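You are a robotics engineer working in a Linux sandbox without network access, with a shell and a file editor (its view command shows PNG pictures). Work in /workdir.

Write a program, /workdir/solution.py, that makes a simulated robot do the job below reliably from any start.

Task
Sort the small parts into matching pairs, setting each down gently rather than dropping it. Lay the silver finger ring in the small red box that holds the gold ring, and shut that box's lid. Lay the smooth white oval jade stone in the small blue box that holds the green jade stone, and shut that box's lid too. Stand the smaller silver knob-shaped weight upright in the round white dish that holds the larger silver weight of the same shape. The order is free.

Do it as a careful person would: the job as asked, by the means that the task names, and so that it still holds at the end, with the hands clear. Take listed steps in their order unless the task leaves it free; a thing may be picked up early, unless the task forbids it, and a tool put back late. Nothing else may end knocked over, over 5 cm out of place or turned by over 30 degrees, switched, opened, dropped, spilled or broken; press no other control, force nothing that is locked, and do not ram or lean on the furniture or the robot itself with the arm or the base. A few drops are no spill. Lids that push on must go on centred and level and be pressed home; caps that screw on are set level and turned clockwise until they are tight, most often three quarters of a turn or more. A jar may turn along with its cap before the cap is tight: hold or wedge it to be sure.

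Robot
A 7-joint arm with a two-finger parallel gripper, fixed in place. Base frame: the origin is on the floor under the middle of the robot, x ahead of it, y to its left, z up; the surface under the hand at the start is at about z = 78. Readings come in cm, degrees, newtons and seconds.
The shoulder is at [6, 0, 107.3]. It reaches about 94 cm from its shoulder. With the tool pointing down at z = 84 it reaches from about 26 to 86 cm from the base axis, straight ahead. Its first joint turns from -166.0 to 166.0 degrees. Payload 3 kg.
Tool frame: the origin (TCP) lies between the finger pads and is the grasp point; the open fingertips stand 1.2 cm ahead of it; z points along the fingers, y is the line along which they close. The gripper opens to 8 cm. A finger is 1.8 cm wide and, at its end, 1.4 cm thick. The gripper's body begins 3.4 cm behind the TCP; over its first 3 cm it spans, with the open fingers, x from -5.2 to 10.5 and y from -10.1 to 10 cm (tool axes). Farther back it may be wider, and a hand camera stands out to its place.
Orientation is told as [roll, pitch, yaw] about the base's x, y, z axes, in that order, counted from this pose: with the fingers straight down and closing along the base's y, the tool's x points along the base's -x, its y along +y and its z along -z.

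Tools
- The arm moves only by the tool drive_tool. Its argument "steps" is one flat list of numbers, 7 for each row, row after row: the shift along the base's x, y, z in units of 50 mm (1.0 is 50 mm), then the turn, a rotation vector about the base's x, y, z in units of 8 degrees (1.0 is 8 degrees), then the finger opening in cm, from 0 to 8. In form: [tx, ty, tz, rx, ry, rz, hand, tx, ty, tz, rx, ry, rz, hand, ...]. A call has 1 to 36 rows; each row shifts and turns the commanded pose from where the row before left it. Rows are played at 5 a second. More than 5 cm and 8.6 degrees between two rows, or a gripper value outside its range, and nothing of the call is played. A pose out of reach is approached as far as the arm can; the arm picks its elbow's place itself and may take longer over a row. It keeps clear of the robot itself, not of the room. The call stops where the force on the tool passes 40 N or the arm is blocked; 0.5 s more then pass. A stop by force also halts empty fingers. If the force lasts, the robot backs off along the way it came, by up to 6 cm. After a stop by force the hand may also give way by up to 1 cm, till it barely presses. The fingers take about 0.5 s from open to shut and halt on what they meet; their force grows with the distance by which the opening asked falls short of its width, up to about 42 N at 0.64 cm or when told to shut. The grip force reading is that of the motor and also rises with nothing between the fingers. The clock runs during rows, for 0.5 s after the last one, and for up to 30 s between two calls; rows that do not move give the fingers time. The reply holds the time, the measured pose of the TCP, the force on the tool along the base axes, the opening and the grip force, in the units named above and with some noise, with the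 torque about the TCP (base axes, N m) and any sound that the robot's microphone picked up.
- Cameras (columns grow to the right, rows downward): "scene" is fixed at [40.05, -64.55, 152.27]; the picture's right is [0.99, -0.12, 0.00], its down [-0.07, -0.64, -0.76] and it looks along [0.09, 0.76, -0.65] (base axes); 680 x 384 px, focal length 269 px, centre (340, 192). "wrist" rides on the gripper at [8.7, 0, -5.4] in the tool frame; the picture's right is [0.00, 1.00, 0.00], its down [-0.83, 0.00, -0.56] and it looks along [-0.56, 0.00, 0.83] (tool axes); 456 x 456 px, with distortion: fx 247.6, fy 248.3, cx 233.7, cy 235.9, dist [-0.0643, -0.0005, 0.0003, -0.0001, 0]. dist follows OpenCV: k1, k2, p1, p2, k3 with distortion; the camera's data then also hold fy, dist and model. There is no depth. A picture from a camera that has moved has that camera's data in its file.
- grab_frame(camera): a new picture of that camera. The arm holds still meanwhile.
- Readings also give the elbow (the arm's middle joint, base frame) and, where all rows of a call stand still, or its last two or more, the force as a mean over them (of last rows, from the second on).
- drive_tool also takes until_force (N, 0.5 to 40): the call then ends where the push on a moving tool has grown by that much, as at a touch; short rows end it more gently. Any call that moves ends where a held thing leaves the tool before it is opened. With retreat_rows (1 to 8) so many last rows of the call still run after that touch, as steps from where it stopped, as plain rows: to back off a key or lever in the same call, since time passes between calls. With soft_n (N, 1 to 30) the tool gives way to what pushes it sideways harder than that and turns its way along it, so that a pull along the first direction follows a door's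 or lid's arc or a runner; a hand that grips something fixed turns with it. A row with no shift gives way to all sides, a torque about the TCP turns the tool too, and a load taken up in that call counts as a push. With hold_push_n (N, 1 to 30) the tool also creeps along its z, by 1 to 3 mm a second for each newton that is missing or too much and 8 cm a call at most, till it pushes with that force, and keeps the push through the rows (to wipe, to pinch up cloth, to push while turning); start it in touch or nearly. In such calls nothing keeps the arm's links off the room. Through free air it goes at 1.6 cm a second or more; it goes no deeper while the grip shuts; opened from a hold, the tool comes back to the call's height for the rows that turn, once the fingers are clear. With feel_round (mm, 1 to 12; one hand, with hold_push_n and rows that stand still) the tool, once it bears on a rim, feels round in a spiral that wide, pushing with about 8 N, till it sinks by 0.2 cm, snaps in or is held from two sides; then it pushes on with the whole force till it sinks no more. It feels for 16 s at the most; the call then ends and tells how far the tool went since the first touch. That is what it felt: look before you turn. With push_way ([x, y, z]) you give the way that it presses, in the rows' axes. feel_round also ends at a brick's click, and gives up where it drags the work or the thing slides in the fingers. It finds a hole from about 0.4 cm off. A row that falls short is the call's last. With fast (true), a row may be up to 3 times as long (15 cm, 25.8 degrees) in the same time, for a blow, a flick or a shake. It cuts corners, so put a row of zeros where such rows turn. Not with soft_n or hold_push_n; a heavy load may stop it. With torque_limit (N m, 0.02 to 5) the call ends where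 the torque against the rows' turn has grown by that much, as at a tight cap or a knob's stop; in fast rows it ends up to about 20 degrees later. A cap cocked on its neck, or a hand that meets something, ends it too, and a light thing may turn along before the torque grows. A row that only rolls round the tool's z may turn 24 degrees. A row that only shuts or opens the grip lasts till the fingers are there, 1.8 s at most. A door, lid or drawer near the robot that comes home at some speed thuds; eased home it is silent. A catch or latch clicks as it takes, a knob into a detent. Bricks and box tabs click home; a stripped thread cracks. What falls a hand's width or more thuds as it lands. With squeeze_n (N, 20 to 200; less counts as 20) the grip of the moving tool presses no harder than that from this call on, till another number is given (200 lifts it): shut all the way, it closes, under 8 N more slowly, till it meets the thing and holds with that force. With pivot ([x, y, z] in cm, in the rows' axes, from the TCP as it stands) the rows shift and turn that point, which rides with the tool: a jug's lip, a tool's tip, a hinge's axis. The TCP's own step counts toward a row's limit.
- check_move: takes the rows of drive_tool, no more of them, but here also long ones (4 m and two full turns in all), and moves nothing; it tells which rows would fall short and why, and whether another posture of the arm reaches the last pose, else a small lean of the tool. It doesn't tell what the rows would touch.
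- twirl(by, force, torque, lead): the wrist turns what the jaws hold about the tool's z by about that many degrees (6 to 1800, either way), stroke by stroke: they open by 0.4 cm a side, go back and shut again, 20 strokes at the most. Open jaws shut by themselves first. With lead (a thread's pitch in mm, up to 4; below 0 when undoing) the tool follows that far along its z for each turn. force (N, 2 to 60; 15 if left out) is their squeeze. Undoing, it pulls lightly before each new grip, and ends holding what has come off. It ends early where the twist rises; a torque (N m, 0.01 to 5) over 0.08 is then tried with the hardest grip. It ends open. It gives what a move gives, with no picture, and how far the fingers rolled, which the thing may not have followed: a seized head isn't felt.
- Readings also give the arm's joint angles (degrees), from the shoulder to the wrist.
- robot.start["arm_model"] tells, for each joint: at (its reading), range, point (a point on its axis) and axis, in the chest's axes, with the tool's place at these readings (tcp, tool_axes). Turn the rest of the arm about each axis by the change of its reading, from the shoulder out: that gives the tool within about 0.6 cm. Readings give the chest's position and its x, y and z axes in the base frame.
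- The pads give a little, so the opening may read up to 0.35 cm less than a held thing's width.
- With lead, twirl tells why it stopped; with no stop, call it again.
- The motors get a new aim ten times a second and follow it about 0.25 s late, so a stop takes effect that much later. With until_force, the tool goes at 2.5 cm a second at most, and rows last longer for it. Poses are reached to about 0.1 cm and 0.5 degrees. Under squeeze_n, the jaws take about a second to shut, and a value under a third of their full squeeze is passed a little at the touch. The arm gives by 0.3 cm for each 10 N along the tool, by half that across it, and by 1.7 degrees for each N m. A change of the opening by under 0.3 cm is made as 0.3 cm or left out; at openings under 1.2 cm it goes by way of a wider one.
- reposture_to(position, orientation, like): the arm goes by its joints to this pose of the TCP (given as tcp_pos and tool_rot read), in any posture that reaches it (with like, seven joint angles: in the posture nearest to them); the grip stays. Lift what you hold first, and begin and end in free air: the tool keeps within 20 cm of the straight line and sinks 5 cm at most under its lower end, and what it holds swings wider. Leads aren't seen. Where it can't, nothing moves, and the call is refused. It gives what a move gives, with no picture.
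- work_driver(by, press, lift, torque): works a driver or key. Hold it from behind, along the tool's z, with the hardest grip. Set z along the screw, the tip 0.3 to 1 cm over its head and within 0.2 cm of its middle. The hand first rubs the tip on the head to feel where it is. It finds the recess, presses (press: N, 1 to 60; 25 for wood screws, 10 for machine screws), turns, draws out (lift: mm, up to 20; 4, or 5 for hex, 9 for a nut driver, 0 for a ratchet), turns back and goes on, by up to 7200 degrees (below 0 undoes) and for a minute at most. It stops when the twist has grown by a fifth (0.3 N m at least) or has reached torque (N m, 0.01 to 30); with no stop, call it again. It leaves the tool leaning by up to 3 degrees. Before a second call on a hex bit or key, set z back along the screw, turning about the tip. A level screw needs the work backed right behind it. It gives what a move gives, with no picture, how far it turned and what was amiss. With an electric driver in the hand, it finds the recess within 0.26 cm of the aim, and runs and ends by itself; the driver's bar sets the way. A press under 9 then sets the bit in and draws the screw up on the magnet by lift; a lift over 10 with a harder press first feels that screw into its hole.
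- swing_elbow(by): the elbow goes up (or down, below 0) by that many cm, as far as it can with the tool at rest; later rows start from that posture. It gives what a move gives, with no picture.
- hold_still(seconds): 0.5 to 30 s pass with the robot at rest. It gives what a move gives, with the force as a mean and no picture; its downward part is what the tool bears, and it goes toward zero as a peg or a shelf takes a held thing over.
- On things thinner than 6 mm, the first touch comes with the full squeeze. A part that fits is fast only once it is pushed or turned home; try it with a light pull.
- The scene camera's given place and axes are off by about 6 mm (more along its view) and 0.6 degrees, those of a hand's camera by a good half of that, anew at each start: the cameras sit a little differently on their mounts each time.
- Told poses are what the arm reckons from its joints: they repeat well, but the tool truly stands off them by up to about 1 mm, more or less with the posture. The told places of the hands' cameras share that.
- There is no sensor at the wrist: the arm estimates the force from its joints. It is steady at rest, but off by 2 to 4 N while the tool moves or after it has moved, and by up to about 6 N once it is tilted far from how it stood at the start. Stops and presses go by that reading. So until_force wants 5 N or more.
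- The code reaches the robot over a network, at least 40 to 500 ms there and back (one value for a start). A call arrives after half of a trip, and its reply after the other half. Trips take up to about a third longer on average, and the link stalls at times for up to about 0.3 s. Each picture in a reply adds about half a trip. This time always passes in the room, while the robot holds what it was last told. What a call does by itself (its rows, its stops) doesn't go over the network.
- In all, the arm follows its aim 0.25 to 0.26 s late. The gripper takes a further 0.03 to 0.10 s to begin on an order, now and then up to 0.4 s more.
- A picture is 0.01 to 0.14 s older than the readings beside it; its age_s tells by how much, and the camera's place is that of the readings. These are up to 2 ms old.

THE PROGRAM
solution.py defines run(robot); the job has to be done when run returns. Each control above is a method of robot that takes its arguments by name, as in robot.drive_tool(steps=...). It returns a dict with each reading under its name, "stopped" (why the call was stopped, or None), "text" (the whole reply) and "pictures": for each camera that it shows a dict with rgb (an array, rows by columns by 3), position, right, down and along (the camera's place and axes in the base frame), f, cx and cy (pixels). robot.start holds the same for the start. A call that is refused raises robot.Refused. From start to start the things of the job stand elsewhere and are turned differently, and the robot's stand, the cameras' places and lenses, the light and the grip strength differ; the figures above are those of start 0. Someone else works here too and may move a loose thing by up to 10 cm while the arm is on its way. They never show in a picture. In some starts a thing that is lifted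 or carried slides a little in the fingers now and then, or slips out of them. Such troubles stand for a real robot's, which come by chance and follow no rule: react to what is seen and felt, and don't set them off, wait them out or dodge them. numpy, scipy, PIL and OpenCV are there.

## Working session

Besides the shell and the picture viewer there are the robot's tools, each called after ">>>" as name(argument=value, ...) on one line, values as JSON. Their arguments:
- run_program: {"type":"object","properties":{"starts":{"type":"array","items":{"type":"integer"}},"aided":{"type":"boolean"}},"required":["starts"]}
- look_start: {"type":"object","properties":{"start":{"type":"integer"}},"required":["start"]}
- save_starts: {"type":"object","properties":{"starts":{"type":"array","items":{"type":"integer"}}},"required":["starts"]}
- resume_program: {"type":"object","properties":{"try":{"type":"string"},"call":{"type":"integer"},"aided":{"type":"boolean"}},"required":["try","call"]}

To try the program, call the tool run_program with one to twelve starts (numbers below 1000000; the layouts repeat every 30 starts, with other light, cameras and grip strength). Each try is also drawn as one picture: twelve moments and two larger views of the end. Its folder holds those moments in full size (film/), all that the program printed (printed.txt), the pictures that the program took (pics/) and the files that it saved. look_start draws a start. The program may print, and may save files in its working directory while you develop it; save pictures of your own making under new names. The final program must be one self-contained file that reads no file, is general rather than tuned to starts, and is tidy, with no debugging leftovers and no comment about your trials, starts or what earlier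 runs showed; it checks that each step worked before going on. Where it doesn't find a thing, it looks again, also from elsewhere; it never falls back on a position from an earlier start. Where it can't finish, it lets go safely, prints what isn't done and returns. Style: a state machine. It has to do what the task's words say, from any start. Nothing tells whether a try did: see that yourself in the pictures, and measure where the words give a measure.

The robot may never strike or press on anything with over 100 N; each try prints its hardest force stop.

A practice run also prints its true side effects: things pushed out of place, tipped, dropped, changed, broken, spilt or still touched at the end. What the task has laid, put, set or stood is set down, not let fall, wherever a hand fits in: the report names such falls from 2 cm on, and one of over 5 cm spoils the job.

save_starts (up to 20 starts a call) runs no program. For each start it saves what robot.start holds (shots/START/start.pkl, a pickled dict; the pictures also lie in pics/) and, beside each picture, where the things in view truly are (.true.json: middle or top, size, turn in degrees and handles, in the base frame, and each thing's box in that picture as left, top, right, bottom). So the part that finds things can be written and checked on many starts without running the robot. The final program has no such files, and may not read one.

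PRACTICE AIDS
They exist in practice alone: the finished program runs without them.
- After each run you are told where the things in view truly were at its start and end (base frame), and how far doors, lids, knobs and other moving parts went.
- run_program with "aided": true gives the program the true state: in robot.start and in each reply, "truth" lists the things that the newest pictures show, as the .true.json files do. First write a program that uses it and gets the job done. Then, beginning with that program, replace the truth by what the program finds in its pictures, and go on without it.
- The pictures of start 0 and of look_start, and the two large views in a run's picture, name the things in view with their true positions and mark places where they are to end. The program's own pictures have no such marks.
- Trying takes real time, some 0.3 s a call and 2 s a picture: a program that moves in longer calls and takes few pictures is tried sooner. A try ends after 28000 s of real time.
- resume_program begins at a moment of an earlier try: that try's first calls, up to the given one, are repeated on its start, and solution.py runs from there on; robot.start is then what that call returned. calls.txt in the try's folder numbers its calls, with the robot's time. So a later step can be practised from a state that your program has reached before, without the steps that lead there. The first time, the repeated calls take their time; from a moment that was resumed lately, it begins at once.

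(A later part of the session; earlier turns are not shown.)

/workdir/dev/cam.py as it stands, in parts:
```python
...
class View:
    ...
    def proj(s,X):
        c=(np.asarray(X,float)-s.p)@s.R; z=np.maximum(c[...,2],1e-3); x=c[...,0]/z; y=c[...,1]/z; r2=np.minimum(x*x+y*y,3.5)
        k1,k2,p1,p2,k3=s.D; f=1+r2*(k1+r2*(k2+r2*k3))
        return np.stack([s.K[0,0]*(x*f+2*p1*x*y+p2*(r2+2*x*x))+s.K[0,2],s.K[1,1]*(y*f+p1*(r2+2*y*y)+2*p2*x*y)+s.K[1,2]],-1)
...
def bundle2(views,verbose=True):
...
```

View /workdir/dev/v2.png

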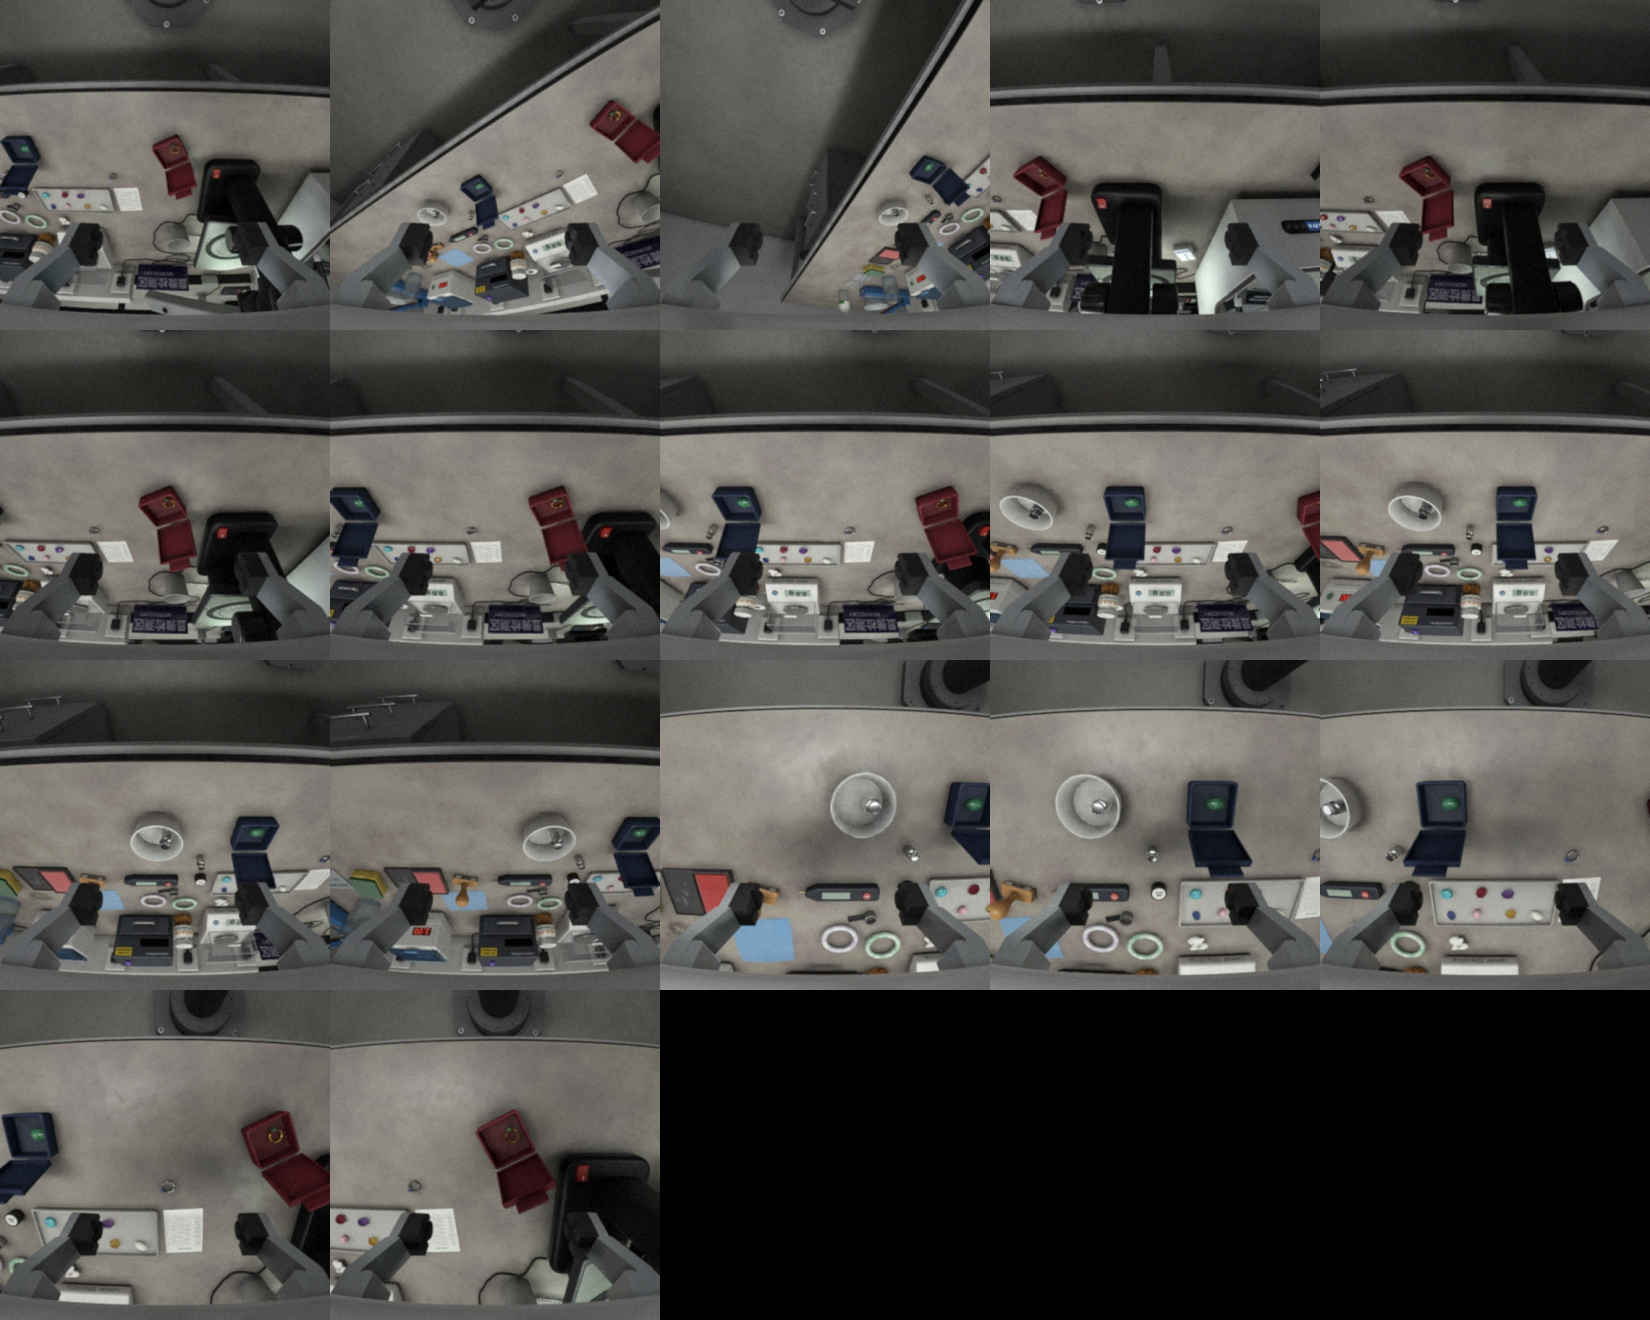

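View /workdir/dev/v1.png

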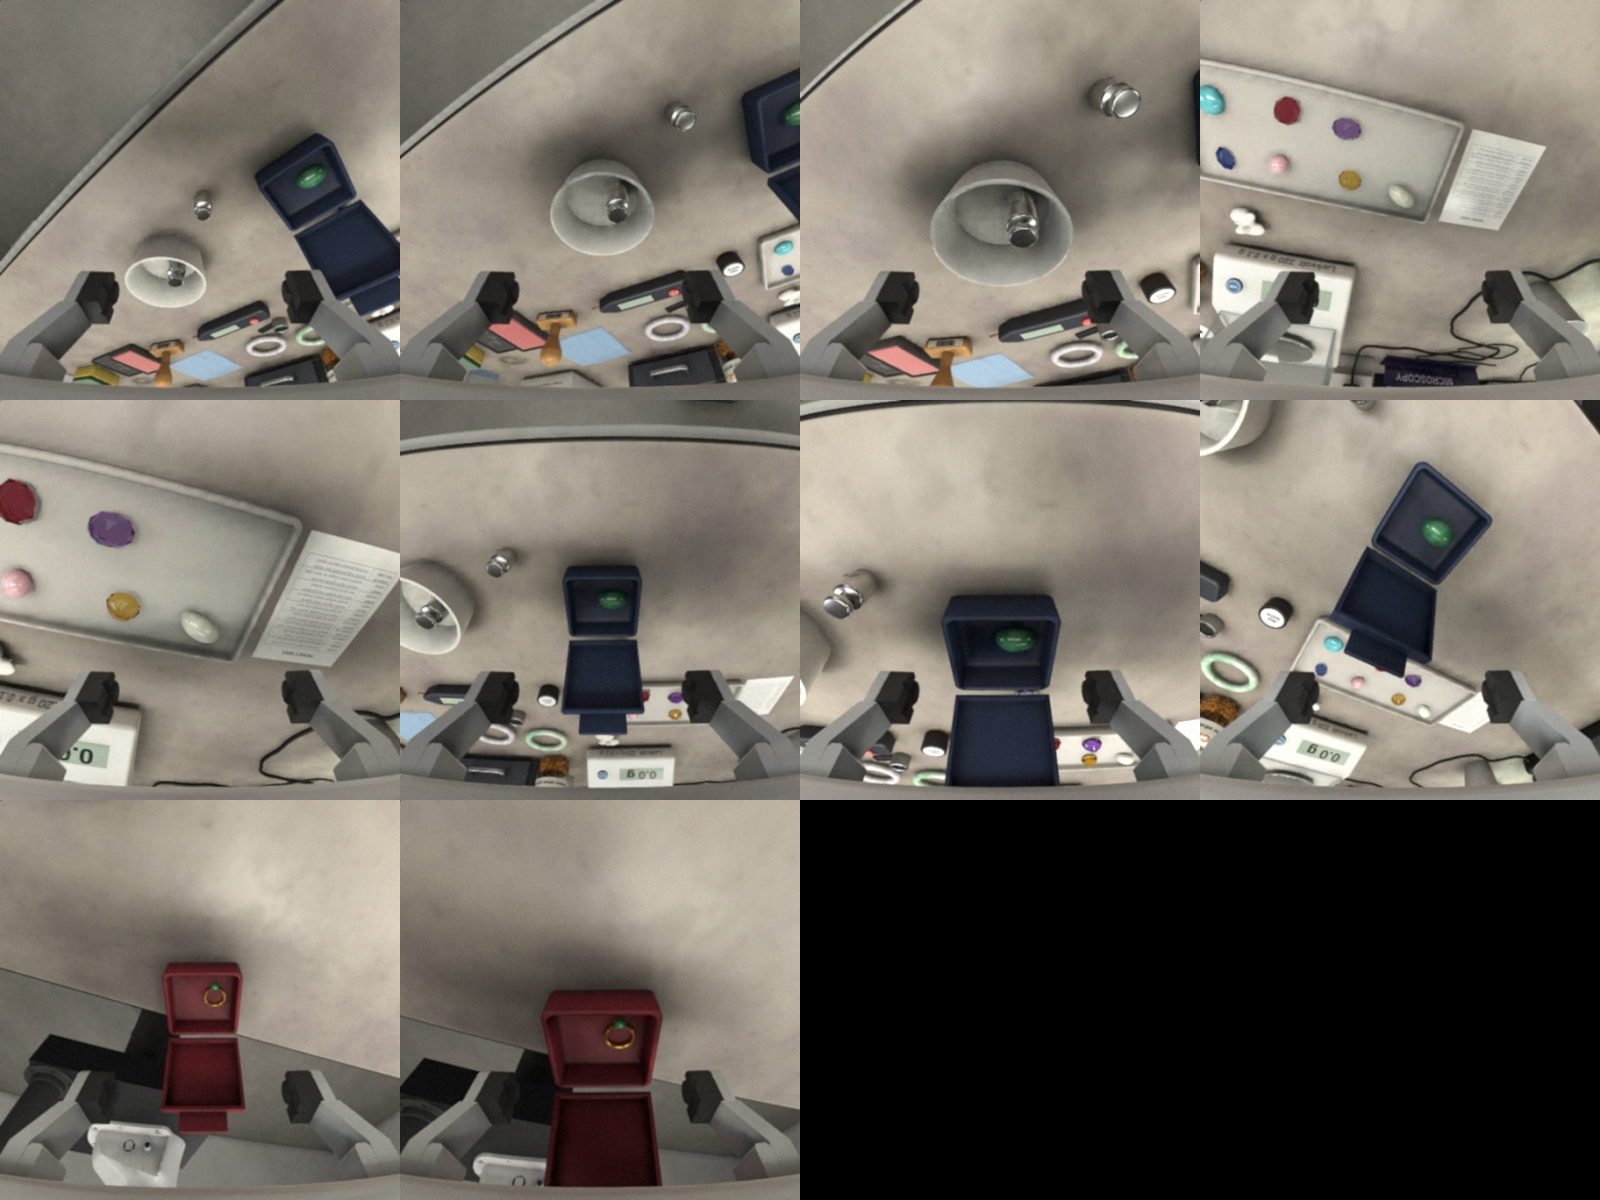

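```bash
cd /workdir && ls runs/009_start14 runs/009_start14/pics | head -20; cat runs/009_start19/printed.txt | head -20; python - <<'E'
import pickle,numpy as np
d=pickle.load(open('shots/0/start.pkl','rb'))
print(d.keys()); print(d['arm_model'])
for s in (19,21):
  log,T=pickle.load(open(f'runs/009_start{s}/log.pkl','rb'))
  for n,p,r in log: print(n,r['tcp_pos'],r['tool_rot'],r['joint angles'])
E
```

```text
runs/009_start14:
calls.txt
film
film.png
log.pkl
pics
printed.txt
solution.py

runs/009_start14/pics:
000_scene.json
000_scene.png
000_wrist.json
000_wrist.png
003_wrist.json
003_wrist.png
006_wrist.json
006_wrist.png
008_wrist.json
008_wrist.png
swing [15. 40. 99. 90. 10.] [123.6, -31.0, -50.1, 155.3, -33.1, 40.4, 10.4] [17.79, -6.32, 137.12]
swing [26. 40. 99. 90. 10.] [123.4, -29.0, -62.9, 148.4, -32.5, 41.1, -4.4] [18.7, -6.01, 136.79]
swing [37. 40. 99. 90. 10.] [133.1, -25.6, -81.8, 137.1, -28.7, 42.4, -18.9] [20.6, -3.6, 136.3]
swing [48. 40. 99. 90. 10.] [149.7, -29.8, -103.5, 121.7, -29.7, 47.5, -27.9] [25.0, -1.81, 133.8]
swing [59. 40. 99. 90. 10.] [161.0, -42.0, -114.5, 101.1, -35.9, 57.0, -33.0] [30.79, -0.6, 128.51]
!! [70. 40. 99. 90. 10.] [67.93, 39.93, 98.98] [-0.1, -10.0, 90.0]  short by 2.1 cm and 0.0 degrees)
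joints allow a turn about the tool's z of: [140.0, -180.0]
chest position: [0.02, -0.01, 107.3]
chest axes: [[1.0, -0.0002, 0.0], [0.0002, 1.0, 0.0], [0.0, 0.0, 1.0]]
dict_keys(['stopped', 'text', 't', 'tcp_pos', 'tool_rot', 'contact_force', 'moment', 'gripper_width', 'gripper_force', 'joint angles', 'elbow', 'chest position', 'chest axes', 'pictures', 'arm_model'])
{'at': [95.89, 4.09, -0.43, 118.3, 0.03, 57.56, 95.43], 'range': [[-164.0, 164.0], [-99.0, 99.0], [-164.0, 164.0], [6.0, 174.0], [-164.0, 164.0], [-33.0, 179.0], [-209.0, 119.0]], 'point': [[6.0, 0.0, 0.0], [6.0, 0.0, 0.0], [5.77, 2.24, 31.52], [4.99, 10.43, 30.93], [1.49, 47.11, 17.33], [1.49, 47.11, 17.33], [0.65, 55.88, 6.63]], 'axis': [[0.0, 0.0, 1.0], [-0.9947, -0.1026, 0.0], [-0.0073, 0.0709, 0.9975], [-0.9955, -0.0951, -0.0005], [-0.08, 0.8406, -0.5357], [-0.9955, -0.0948, -0.0001], [0.0, 0.0008, -1.0]], 'slides': [False, False, False, False, False, False, False], 'tcp': [0.65, 55.89, -3.37], 'tool_axes': [[-1.0, -0.0002, 0.0], [-0.0002, 1.0, 0.0008], [0.0, 0.0008, -1.0]]}
wide [0.98, 28.62, 111.99] [0.2, -4.9, 100.1] [129.3, -58.9, -22.7, 156.2, -21.1, 76.5, 20.4]
wide [18.23, 26.28, 112.02] [0.2, -4.9, 65.0] [106.9, -64.3, -31.0, 155.3, -30.0, 81.6, 29.7]
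wide [31.1, 14.49, 112.01] [0.1, -4.6, 30.1] [84.0, -71.4, -37.4, 153.8, -38.0, 88.9, 38.4]
front [-6.91, 40.0, 99.0] [-0.1, -9.9, 89.9] [137.4, -21.8, -30.4, 154.3, -23.4, 37.5, 35.8]
front [3.95, 40.03, 99.05] [0.0, -9.9, 90.0] [128.4, -28.5, -38.3, 157.6, -28.7, 38.7, 23.7]
front [15.01, 40.06, 99.02] [0.2, -9.9, 90.0] [123.6, -31.0, -50.1, 155.3, -33.1, 40.4, 10.4]
front [25.99, 40.04, 99.02] [0.2, -9.9, 90.1] [123.4, -29.0, -62.9, 148.4, -32.5, 41.1, -4.4]
front [37.07, 40.05, 99.0] [0.2, -9.9, 90.1] [133.1, -25.6, -81.8, 137.1, -28.7, 42.4, -18.9]
front [48.01, 39.97, 99.0] [0.2, -9.9, 90.1] [149.7, -29.8, -103.5, 121.7, -29.7, 47.5, -27.9]
front [59.05, 39.96, 98.96] [0.2, -9.9, 90.1] [161.0, -42.0, -114.5, 101.1, -35.9, 57.0, -33.0]
wide [22.93, 23.56, 111.99] [0.0, -5.2, 54.1] [43.2, -55.1, 8.8, 157.3, 8.0, 72.5, -7.5]
wide [33.37, 9.45, 111.97] [0.2, -4.8, 19.2] [21.1, -54.3, -1.8, 157.2, -1.4, 72.2, 1.2]
wide [33.81, -8.0, 112.01] [0.2, -4.9, -15.9] [-0.4, -55.6, -12.5, 157.0, -11.2, 73.4, 10.7]
front [-6.97, 45.08, 98.94] [0.1, -10.3, 90.0] [145.7, -13.8, -40.0, 146.5, -19.9, 35.8, 31.2]
front [4.07, 45.03, 98.98] [0.2, -10.3, 90.0] [135.0, -19.0, -44.2, 149.7, -22.8, 35.7, 18.9]
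front [15.04, 45.07, 98.95] [0.2, -10.3, 90.0] [130.8, -20.3, -54.3, 148.0, -23.9, 36.3, 5.2]
front [26.09, 45.05, 99.0] [0.2, -10.3, 90.0] [133.2, -17.5, -68.7, 141.6, -19.5, 37.1, -11.2]
front [37.03, 45.06, 98.94] [0.2, -10.3, 90.0] [153.5, -15.3, -98.4, 130.8, -14.2, 39.4, -26.0]
front [48.09, 45.08, 98.96] [0.2, -10.2, 90.0] [161.8, -33.8, -110.1, 114.1, -32.6, 49.6, -23.2]
front [59.02, 45.11, 98.94] [0.1, -10.3, 89.9] [163.7, -61.8, -100.9, 91.4, -57.8, 70.1, -21.1]
```

```bash
cd /workdir && cat > solution.py <<'E'
import numpy as np
from scipy.spatial.transform import Rotation as Rot
R0=np.diag([-1.,1,-1]); SH=np.array([6.,0])
def rot(yaw,lean): return Rot.from_euler('yz',[-lean,yaw],degrees=True).as_matrix()@R0
def u(a): return np.array([np.cos(np.radians(a)),np.sin(np.radians(a))])
def az(p): return np.degrees(np.arctan2(p[1],p[0]-6))
class A:
    def __init__(s,r):
        s.r=r; s.L=r.start; s.q=np.array([*s.L['tcp_pos'],0.,0.]); s.g=8.
    def go(s,xy,z,yaw,lean=0):
        yaw=az(xy)+(yaw-az(xy)+119)%360-119
        q=np.array([*xy,z,yaw,lean],float); s.q[:3]=s.L['tcp_pos']; d=q-s.q
        n=int(max(1,np.ceil(np.linalg.norm(d[:3])/3.5),np.ceil(np.hypot(d[3],d[4])/7.5))); rows=[]
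        R=Rot.from_euler('xyz',s.L['tool_rot'],degrees=True).as_matrix()@R0
        for i in range(n):
            a,b=s.q+d*i/n,s.q+d*(i+1)/n
            rows.append([*((b-a)[:3]/5),*(Rot.from_matrix(rot(*b[3:])@R.T).as_rotvec(degrees=True)/8),s.g]); R=rot(*b[3:])
        for i in range(0,n,36): s.L=s.r.drive_tool(steps=[float(v) for r in rows[i:i+36] for v in r])
        s.q=q
        print('go',(s.L['tcp_pos']-q[:3]).round(2),s.L['tool_rot'],s.L['joint angles'],s.L['t'],s.L['stopped'])
    def relax(s):
        j=s.L['joint angles']
        like=[az(s.q),j[1],0,j[3],0,j[5],az(s.q)-s.q[3]]
        try:
            s.L=s.r.reposture_to(position=s.q[:3].tolist(),orientation=[0,-s.q[4],(s.q[3]+180)%360-180],like=[float(x) for x in like])
            print('RELAX',(s.L['tcp_pos']-s.q[:3]).round(2),s.L['tool_rot'],s.L['joint angles'],s.L['t'],s.L['text'][:100].replace('\n','|'))
        except s.r.Refused as e: print('refused',e)
    def swing(s):
        try:
            s.L=s.r.swing_elbow(by=10)
            print('SWING',(s.L['tcp_pos']-s.q[:3]).round(2),s.L['tool_rot'],s.L['joint angles'],s.L['t'],s.L['text'][:150].replace('\n','|'))
        except s.r.Refused as e: print('refused',e)
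def run(robot):
    a=A(robot)
    a0=az(a.q); a.go(SH+29*u(a0),a.q[2],0)
    for d in (35,0,-35):
        b=np.clip(a0,-65,65)+d; a.go(SH+29*u(b),112,b,5)
    a.swing()
    a.go((-7,40),99,90,10); a.relax()
    for k,x in enumerate(range(4,72,11)):
        a.go((x,40),99,90,10)
        if abs(a.L['joint angles'][2])>25:
            a.swing() if k%2 else a.relax()
    for p in ((60,56),(30,60),(8,45),(40,42),(8,48),(50,60)): a.go(p,93,90)
E
```

```text
(no output)
```

>>> run_program(starts=[19])

```text
start 19: the program ran to its end; ended at 47 s after 21 calls; force stops 0; side effects: none; picture: runs/010_start19/film.png
truly, at the start (base frame, cm): ring middle [37.7, 60.8, 78.4], turned 80.0 degrees; stone box middle [4.8, 65.7, 79.3], turned 32.0 degrees; red box lid middle [2.0, 70.2, 84.5], turned to 105.0 degrees (shut 0.0, open 105.0); jade stone middle [25.4, 76.3, 78.9], turned 148.0 degrees; stone box middle [42.0, 54.0, 79.3], turned 0.0 degrees; blue box lid middle [42.0, 59.3, 84.5], turned to 105.0 degrees (shut 0.0, open 105.0); test weight middle [37.8, 45.5, 79.6], turned 115.0 degrees; gel dish top [60.0, 54.0, 78.4], turned 0.0 degrees; focus knob middle [-14.8, 63.5, 97.7], turned to -0.8 degrees (shut -90.0, open 180.0); zoom knob middle [-9.9, 65.9, 111.9], turned to 0.0 degrees (shut 0.0, open 180.0); microscope head middle [-16.1, 70.2, 112.2], slid to -0.0 (shut -0.6, open 1.2); microscope lamp switch middle [-7.8, 59.4, 81.5], turned to -12.0 degrees (shut -12.0, open 12.0); gem microscope middle [-13.7, 75.5, 91.1], turned 0.0 degrees; ring middle [3.9, 64.9, 78.8], turned 32.0 degrees
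truly, at the end (base frame, cm): ring middle [37.7, 60.8, 78.4], turned 80.0 degrees; stone box middle [4.8, 65.7, 79.3], turned 32.0 degrees; red box lid middle [2.0, 70.2, 84.5], turned to 105.0 degrees (shut 0.0, open 105.0); jade stone middle [25.4, 76.3, 78.9], turned 148.0 degrees; stone box middle [42.0, 54.0, 79.3], turned 0.0 degrees; blue box lid middle [42.0, 59.3, 84.5], turned to 105.0 degrees (shut 0.0, open 105.0); test weight middle [37.8, 45.5, 79.6], turned 115.0 degrees; gel dish top [60.0, 54.0, 78.4], turned 0.0 degrees; test weight middle [58.5, 54.0, 80.4], turned 0.0 degrees; reference mirror middle [50.0, 70.0, 79.0], turned 0.0 degrees; desiccant dish middle [60.0, 54.0, 80.0], turned 0.0 degrees; jade stone middle [41.0, 54.0, 78.9], turned 0.0 degrees; diamond tester power button middle [58.0, 70.5, 80.1], slid to -0.0 (shut 0.0, open 0.2); turquoise stone middle [43.0, 71.2, 78.8], turned 101.0 degrees; diamond tester middle [63.1, 70.5, 79.0], turned 0.0 degrees; ruby stone middle [36.4, 70.6, 79.0], turned 54.0 degrees
truly, parts that move: red box lid turns from 0 (shut) to 105 (open) degrees: 105 at the start, 105 to 105 on the way, 105 at the end; blue box lid turns from 0 (shut) to 105 (open) degrees: 105 at the start, 105 to 105 on the way, 105 at the end; focus knob turns from -90 (shut) to 180 (open) degrees: -0.8 at the start, -0.8 to -0.8 on the way, -0.8 at the end; zoom knob turns from 0 (shut) to 180 (open) degrees: 0 at the start, 0 to 0 on the way, 0 at the end; microscope head slides from -6 (shut) to 12 (open) mm: -0 at the start, -0 to -0 on the way, -0 at the end; microscope lamp switch turns from -12 (shut) to 12 (open) degrees: -12 at the start, -12 to -12 on the way, -12 at the end; diamond tester power button slides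 from 0 (shut) to 2 (open) mm: -0 at the start, -0 to -0 on the way, -0 at the end
go [ 0.02 -0.05 -0.09] [0.1, 0.1, 0.1] [112.1, -49.0, -1.8, 162.3, -1.5, 66.5, 111.4] 3.3 None
go [0.01 0.06 0.03] [0.0, -5.2, 99.9] [128.8, -58.9, -22.2, 156.4, -21.0, 76.2, 20.4] 6.7 None
go [-0.01 -0.05 -0.04] [-0.2, -4.7, 65.1] [106.9, -64.1, -30.8, 155.2, -30.1, 81.9, 29.6] 8.4 None
go [-0.04  0.14 -0.02] [0.3, -5.4, 29.7] [83.9, -71.7, -37.2, 154.3, -38.2, 88.2, 38.9] 10.8 None
SWING [-0.06  0.15  0.06] [0.1, -5.3, 29.8] [40.9, -55.1, -8.6, 157.2, -7.8, 72.4, 7.9] 12.5 t: 12.5|tcp_pos: [31.05, 14.65, 112.06]|tool_rot: [0.1, -5.3, 29.8]|contact_force: [0.5, 0.1, -0.5]|moment: [-0.01, -0.13, 0.03]|gripper_width: 8.01|g
go [ 0.07 -0.12 -0.03] [-0.1, -9.9, 90.2] [87.8, -20.8, 22.2, 155.4, 7.8, 34.9, 13.1] 17.0 None
RELAX [-0.04 -0.01  0.02] [-0.1, -9.9, 90.2] [103.7, -19.3, 5.3, 155.1, -2.6, 34.8, 20.6] 18.2 t: 18.2|tcp_pos: [-7.04, 39.99, 99.02]|tool_rot: [-0.1, -9.9, 90.2]|contact_force: [-0.2, -0.5, -0.5
go [0.1  0.03 0.  ] [0.3, -10.1, 89.7] [96.7, -23.3, -4.3, 159.0, -3.4, 34.2, 5.5] 19.7 None
go [-0.16 -0.04 -0.03] [-0.3, -9.8, 90.3] [91.4, -22.2, -15.5, 157.3, -6.5, 34.7, -8.6] 21.9 None
go [ 0.06 -0.04  0.07] [0.3, -10.1, 89.7] [89.7, -16.1, -28.2, 150.1, -4.4, 35.5, -24.5] 23.3 None
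RELAX [-0.06  0.04 -0.05] [-0.2, -9.9, 89.9] [64.2, -14.2, -1.6, 150.2, 6.9, 35.3, -32.5] 24.8 t: 24.8|tcp_pos: [25.94, 40.04, 98.95]|tool_rot: [-0.2, -9.9, 89.9]|contact_force: [0.3, -0.6, 1.2]|
go [ 0.06 -0.02  0.02] [0.4, -10.1, 89.8] [59.5, -4.0, -8.6, 138.5, 9.8, 38.3, -46.3] 26.2 None
go [-0.05 -0.04  0.06] [-0.1, -9.9, 90.4] [53.6, 7.9, -11.6, 123.1, 13.1, 43.2, -57.3] 27.6 None
go [0.04 0.05 0.01] [-0.1, -10.0, 90.0] [48.4, 22.3, -14.5, 102.6, 17.5, 51.1, -65.2] 28.9 None
go [-0.05  0.   -0.03] [0.3, -10.1, 89.9] [39.1, 40.1, -12.8, 73.9, 19.2, 63.2, -68.6] 30.3 None
go [ 0.11 -0.08 -0.06] [-0.4, -0.1, 89.8] [54.0, 53.5, -13.9, 58.5, 11.7, 68.8, -48.5] 32.9 None
go [-0.07  0.03  0.06] [0.2, 0.1, 90.3] [80.0, 26.4, -13.1, 104.1, 7.6, 50.5, -26.9] 35.4 None
go [-0.04  0.05  0.  ] [0.0, -0.3, 89.8] [91.5, -3.2, -4.1, 146.1, -0.3, 36.8, -2.0] 38.3 None
go [ 0.05  0.05 -0.02] [0.0, 0.4, 90.3] [74.7, 11.2, -23.8, 128.0, 6.3, 42.2, -43.7] 40.9 None
go [-0.16 -0.01  0.  ] [-0.1, -0.2, 89.7] [90.7, 1.2, -2.9, 140.6, 0.0, 38.0, -1.9] 43.5 None
go [ 0.05 -0.08  0.01] [0.3, 0.2, 90.4] [64.3, 45.1, -15.3, 73.4, 12.2, 63.4, -42.6] 46.7 None
```

```bash
cd /workdir
cat > dev/t4.py <<'E'
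import sys; sys.path.insert(0,'dev')
from cam import *; import pickle
ims=[]
for s in (1,14,17):
    log,T=pickle.load(open(f'runs/009_start{s}/log.pkl','rb'))
    V=[View(p) for n,p,_ in log]; m=bundle2(V); np.save(f'dev/mount009_{s}.npy',m)
    print([n for n,_,_ in log][12:])
    def get(nm):
        for k in (nm+'_low',nm):
            for v,(n,_,_) in zip(V,log):
                if n==k: return v
    tg={'ring':[t for t in T if t['name']=='ring' and t['centre'][2]<78.6][0],'weight':[t for t in T if t['name']=='test weight' and t['size'][2]<3.5][0],'jade':[t for t in T if t['name']=='jade stone' and t['size'][0]>3.1][0],'dish':[t for t in T if t['name']=='desiccant dish'][0]}
    for nm,t in tg.items():
        v=get(nm); c=np.array(t['centre']); w={'ring':2.2,'weight':2.4,'jade':4.5,'dish':5.5}[nm]
        # virtual camera looking at the thing
        a=c-v.p; a/=np.linalg.norm(a); r=np.cross(a,[0,0,1.]); r/=np.linalg.norm(r); d=np.cross(a,r)
        g=np.linspace(-w,w,380); P=c+g[None,:,None]*r+g[:,None,None]*d
        uv=v.proj(P).astype(np.float32); im=cv2.remap(v.rgb[:,:,::-1],uv[...,0],uv[...,1],cv2.INTER_CUBIC)
        for k in range(-int(w),int(w)+1):
            x=int((k+w)/2/w*379); im[:6,x]=(0,0,255); im[x,:6]=(0,0,255)
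        cv2.putText(im,f'{np.degrees(np.arccos(-a[2])):.0f}deg',(8,375),0,0.5,(0,255,255))
        ims.append(im)
cv2.imwrite('dev/v1.png',np.vstack([np.hstack(ims[i:i+4]) for i in (0,4,8)]))
E
python dev/t4.py
```

```text
2573 inl 1363 med 0.538 [0.221 0.291 0.492] [-0.13  0.16 -0.23] sd [0.016 0.032 0.032] [0.02 0.02 0.01]
['top', 'top', 'top', 'weight', 'weight_low', 'dish', 'dish_low', 'jade', 'jade_low', 'box', 'box_low', 'ring', 'ring_low', 'box', 'box_low']
2839 inl 1167 med 0.947 [ 0.042  0.097 -0.117] [0.43 0.08 0.13] sd [0.022 0.039 0.043] [0.04 0.02 0.01]
['top', 'top', 'top', 'top', 'top', 'weight', 'dish', 'dish_low', 'jade', 'jade_low', 'box', 'box_low', 'ring', 'ring_low', 'box', 'box_low']
1955 inl 918 med 0.695 [ 0.252  0.169 -0.108] [-0.06 -0.17  0.47] sd [0.013 0.035 0.047] [0.03 0.02 0.01]
['top', 'top', 'top', 'weight', 'dish', 'dish_low', 'jade', 'jade_low', 'box', 'box_low', 'ring', 'box', 'box_low']
```

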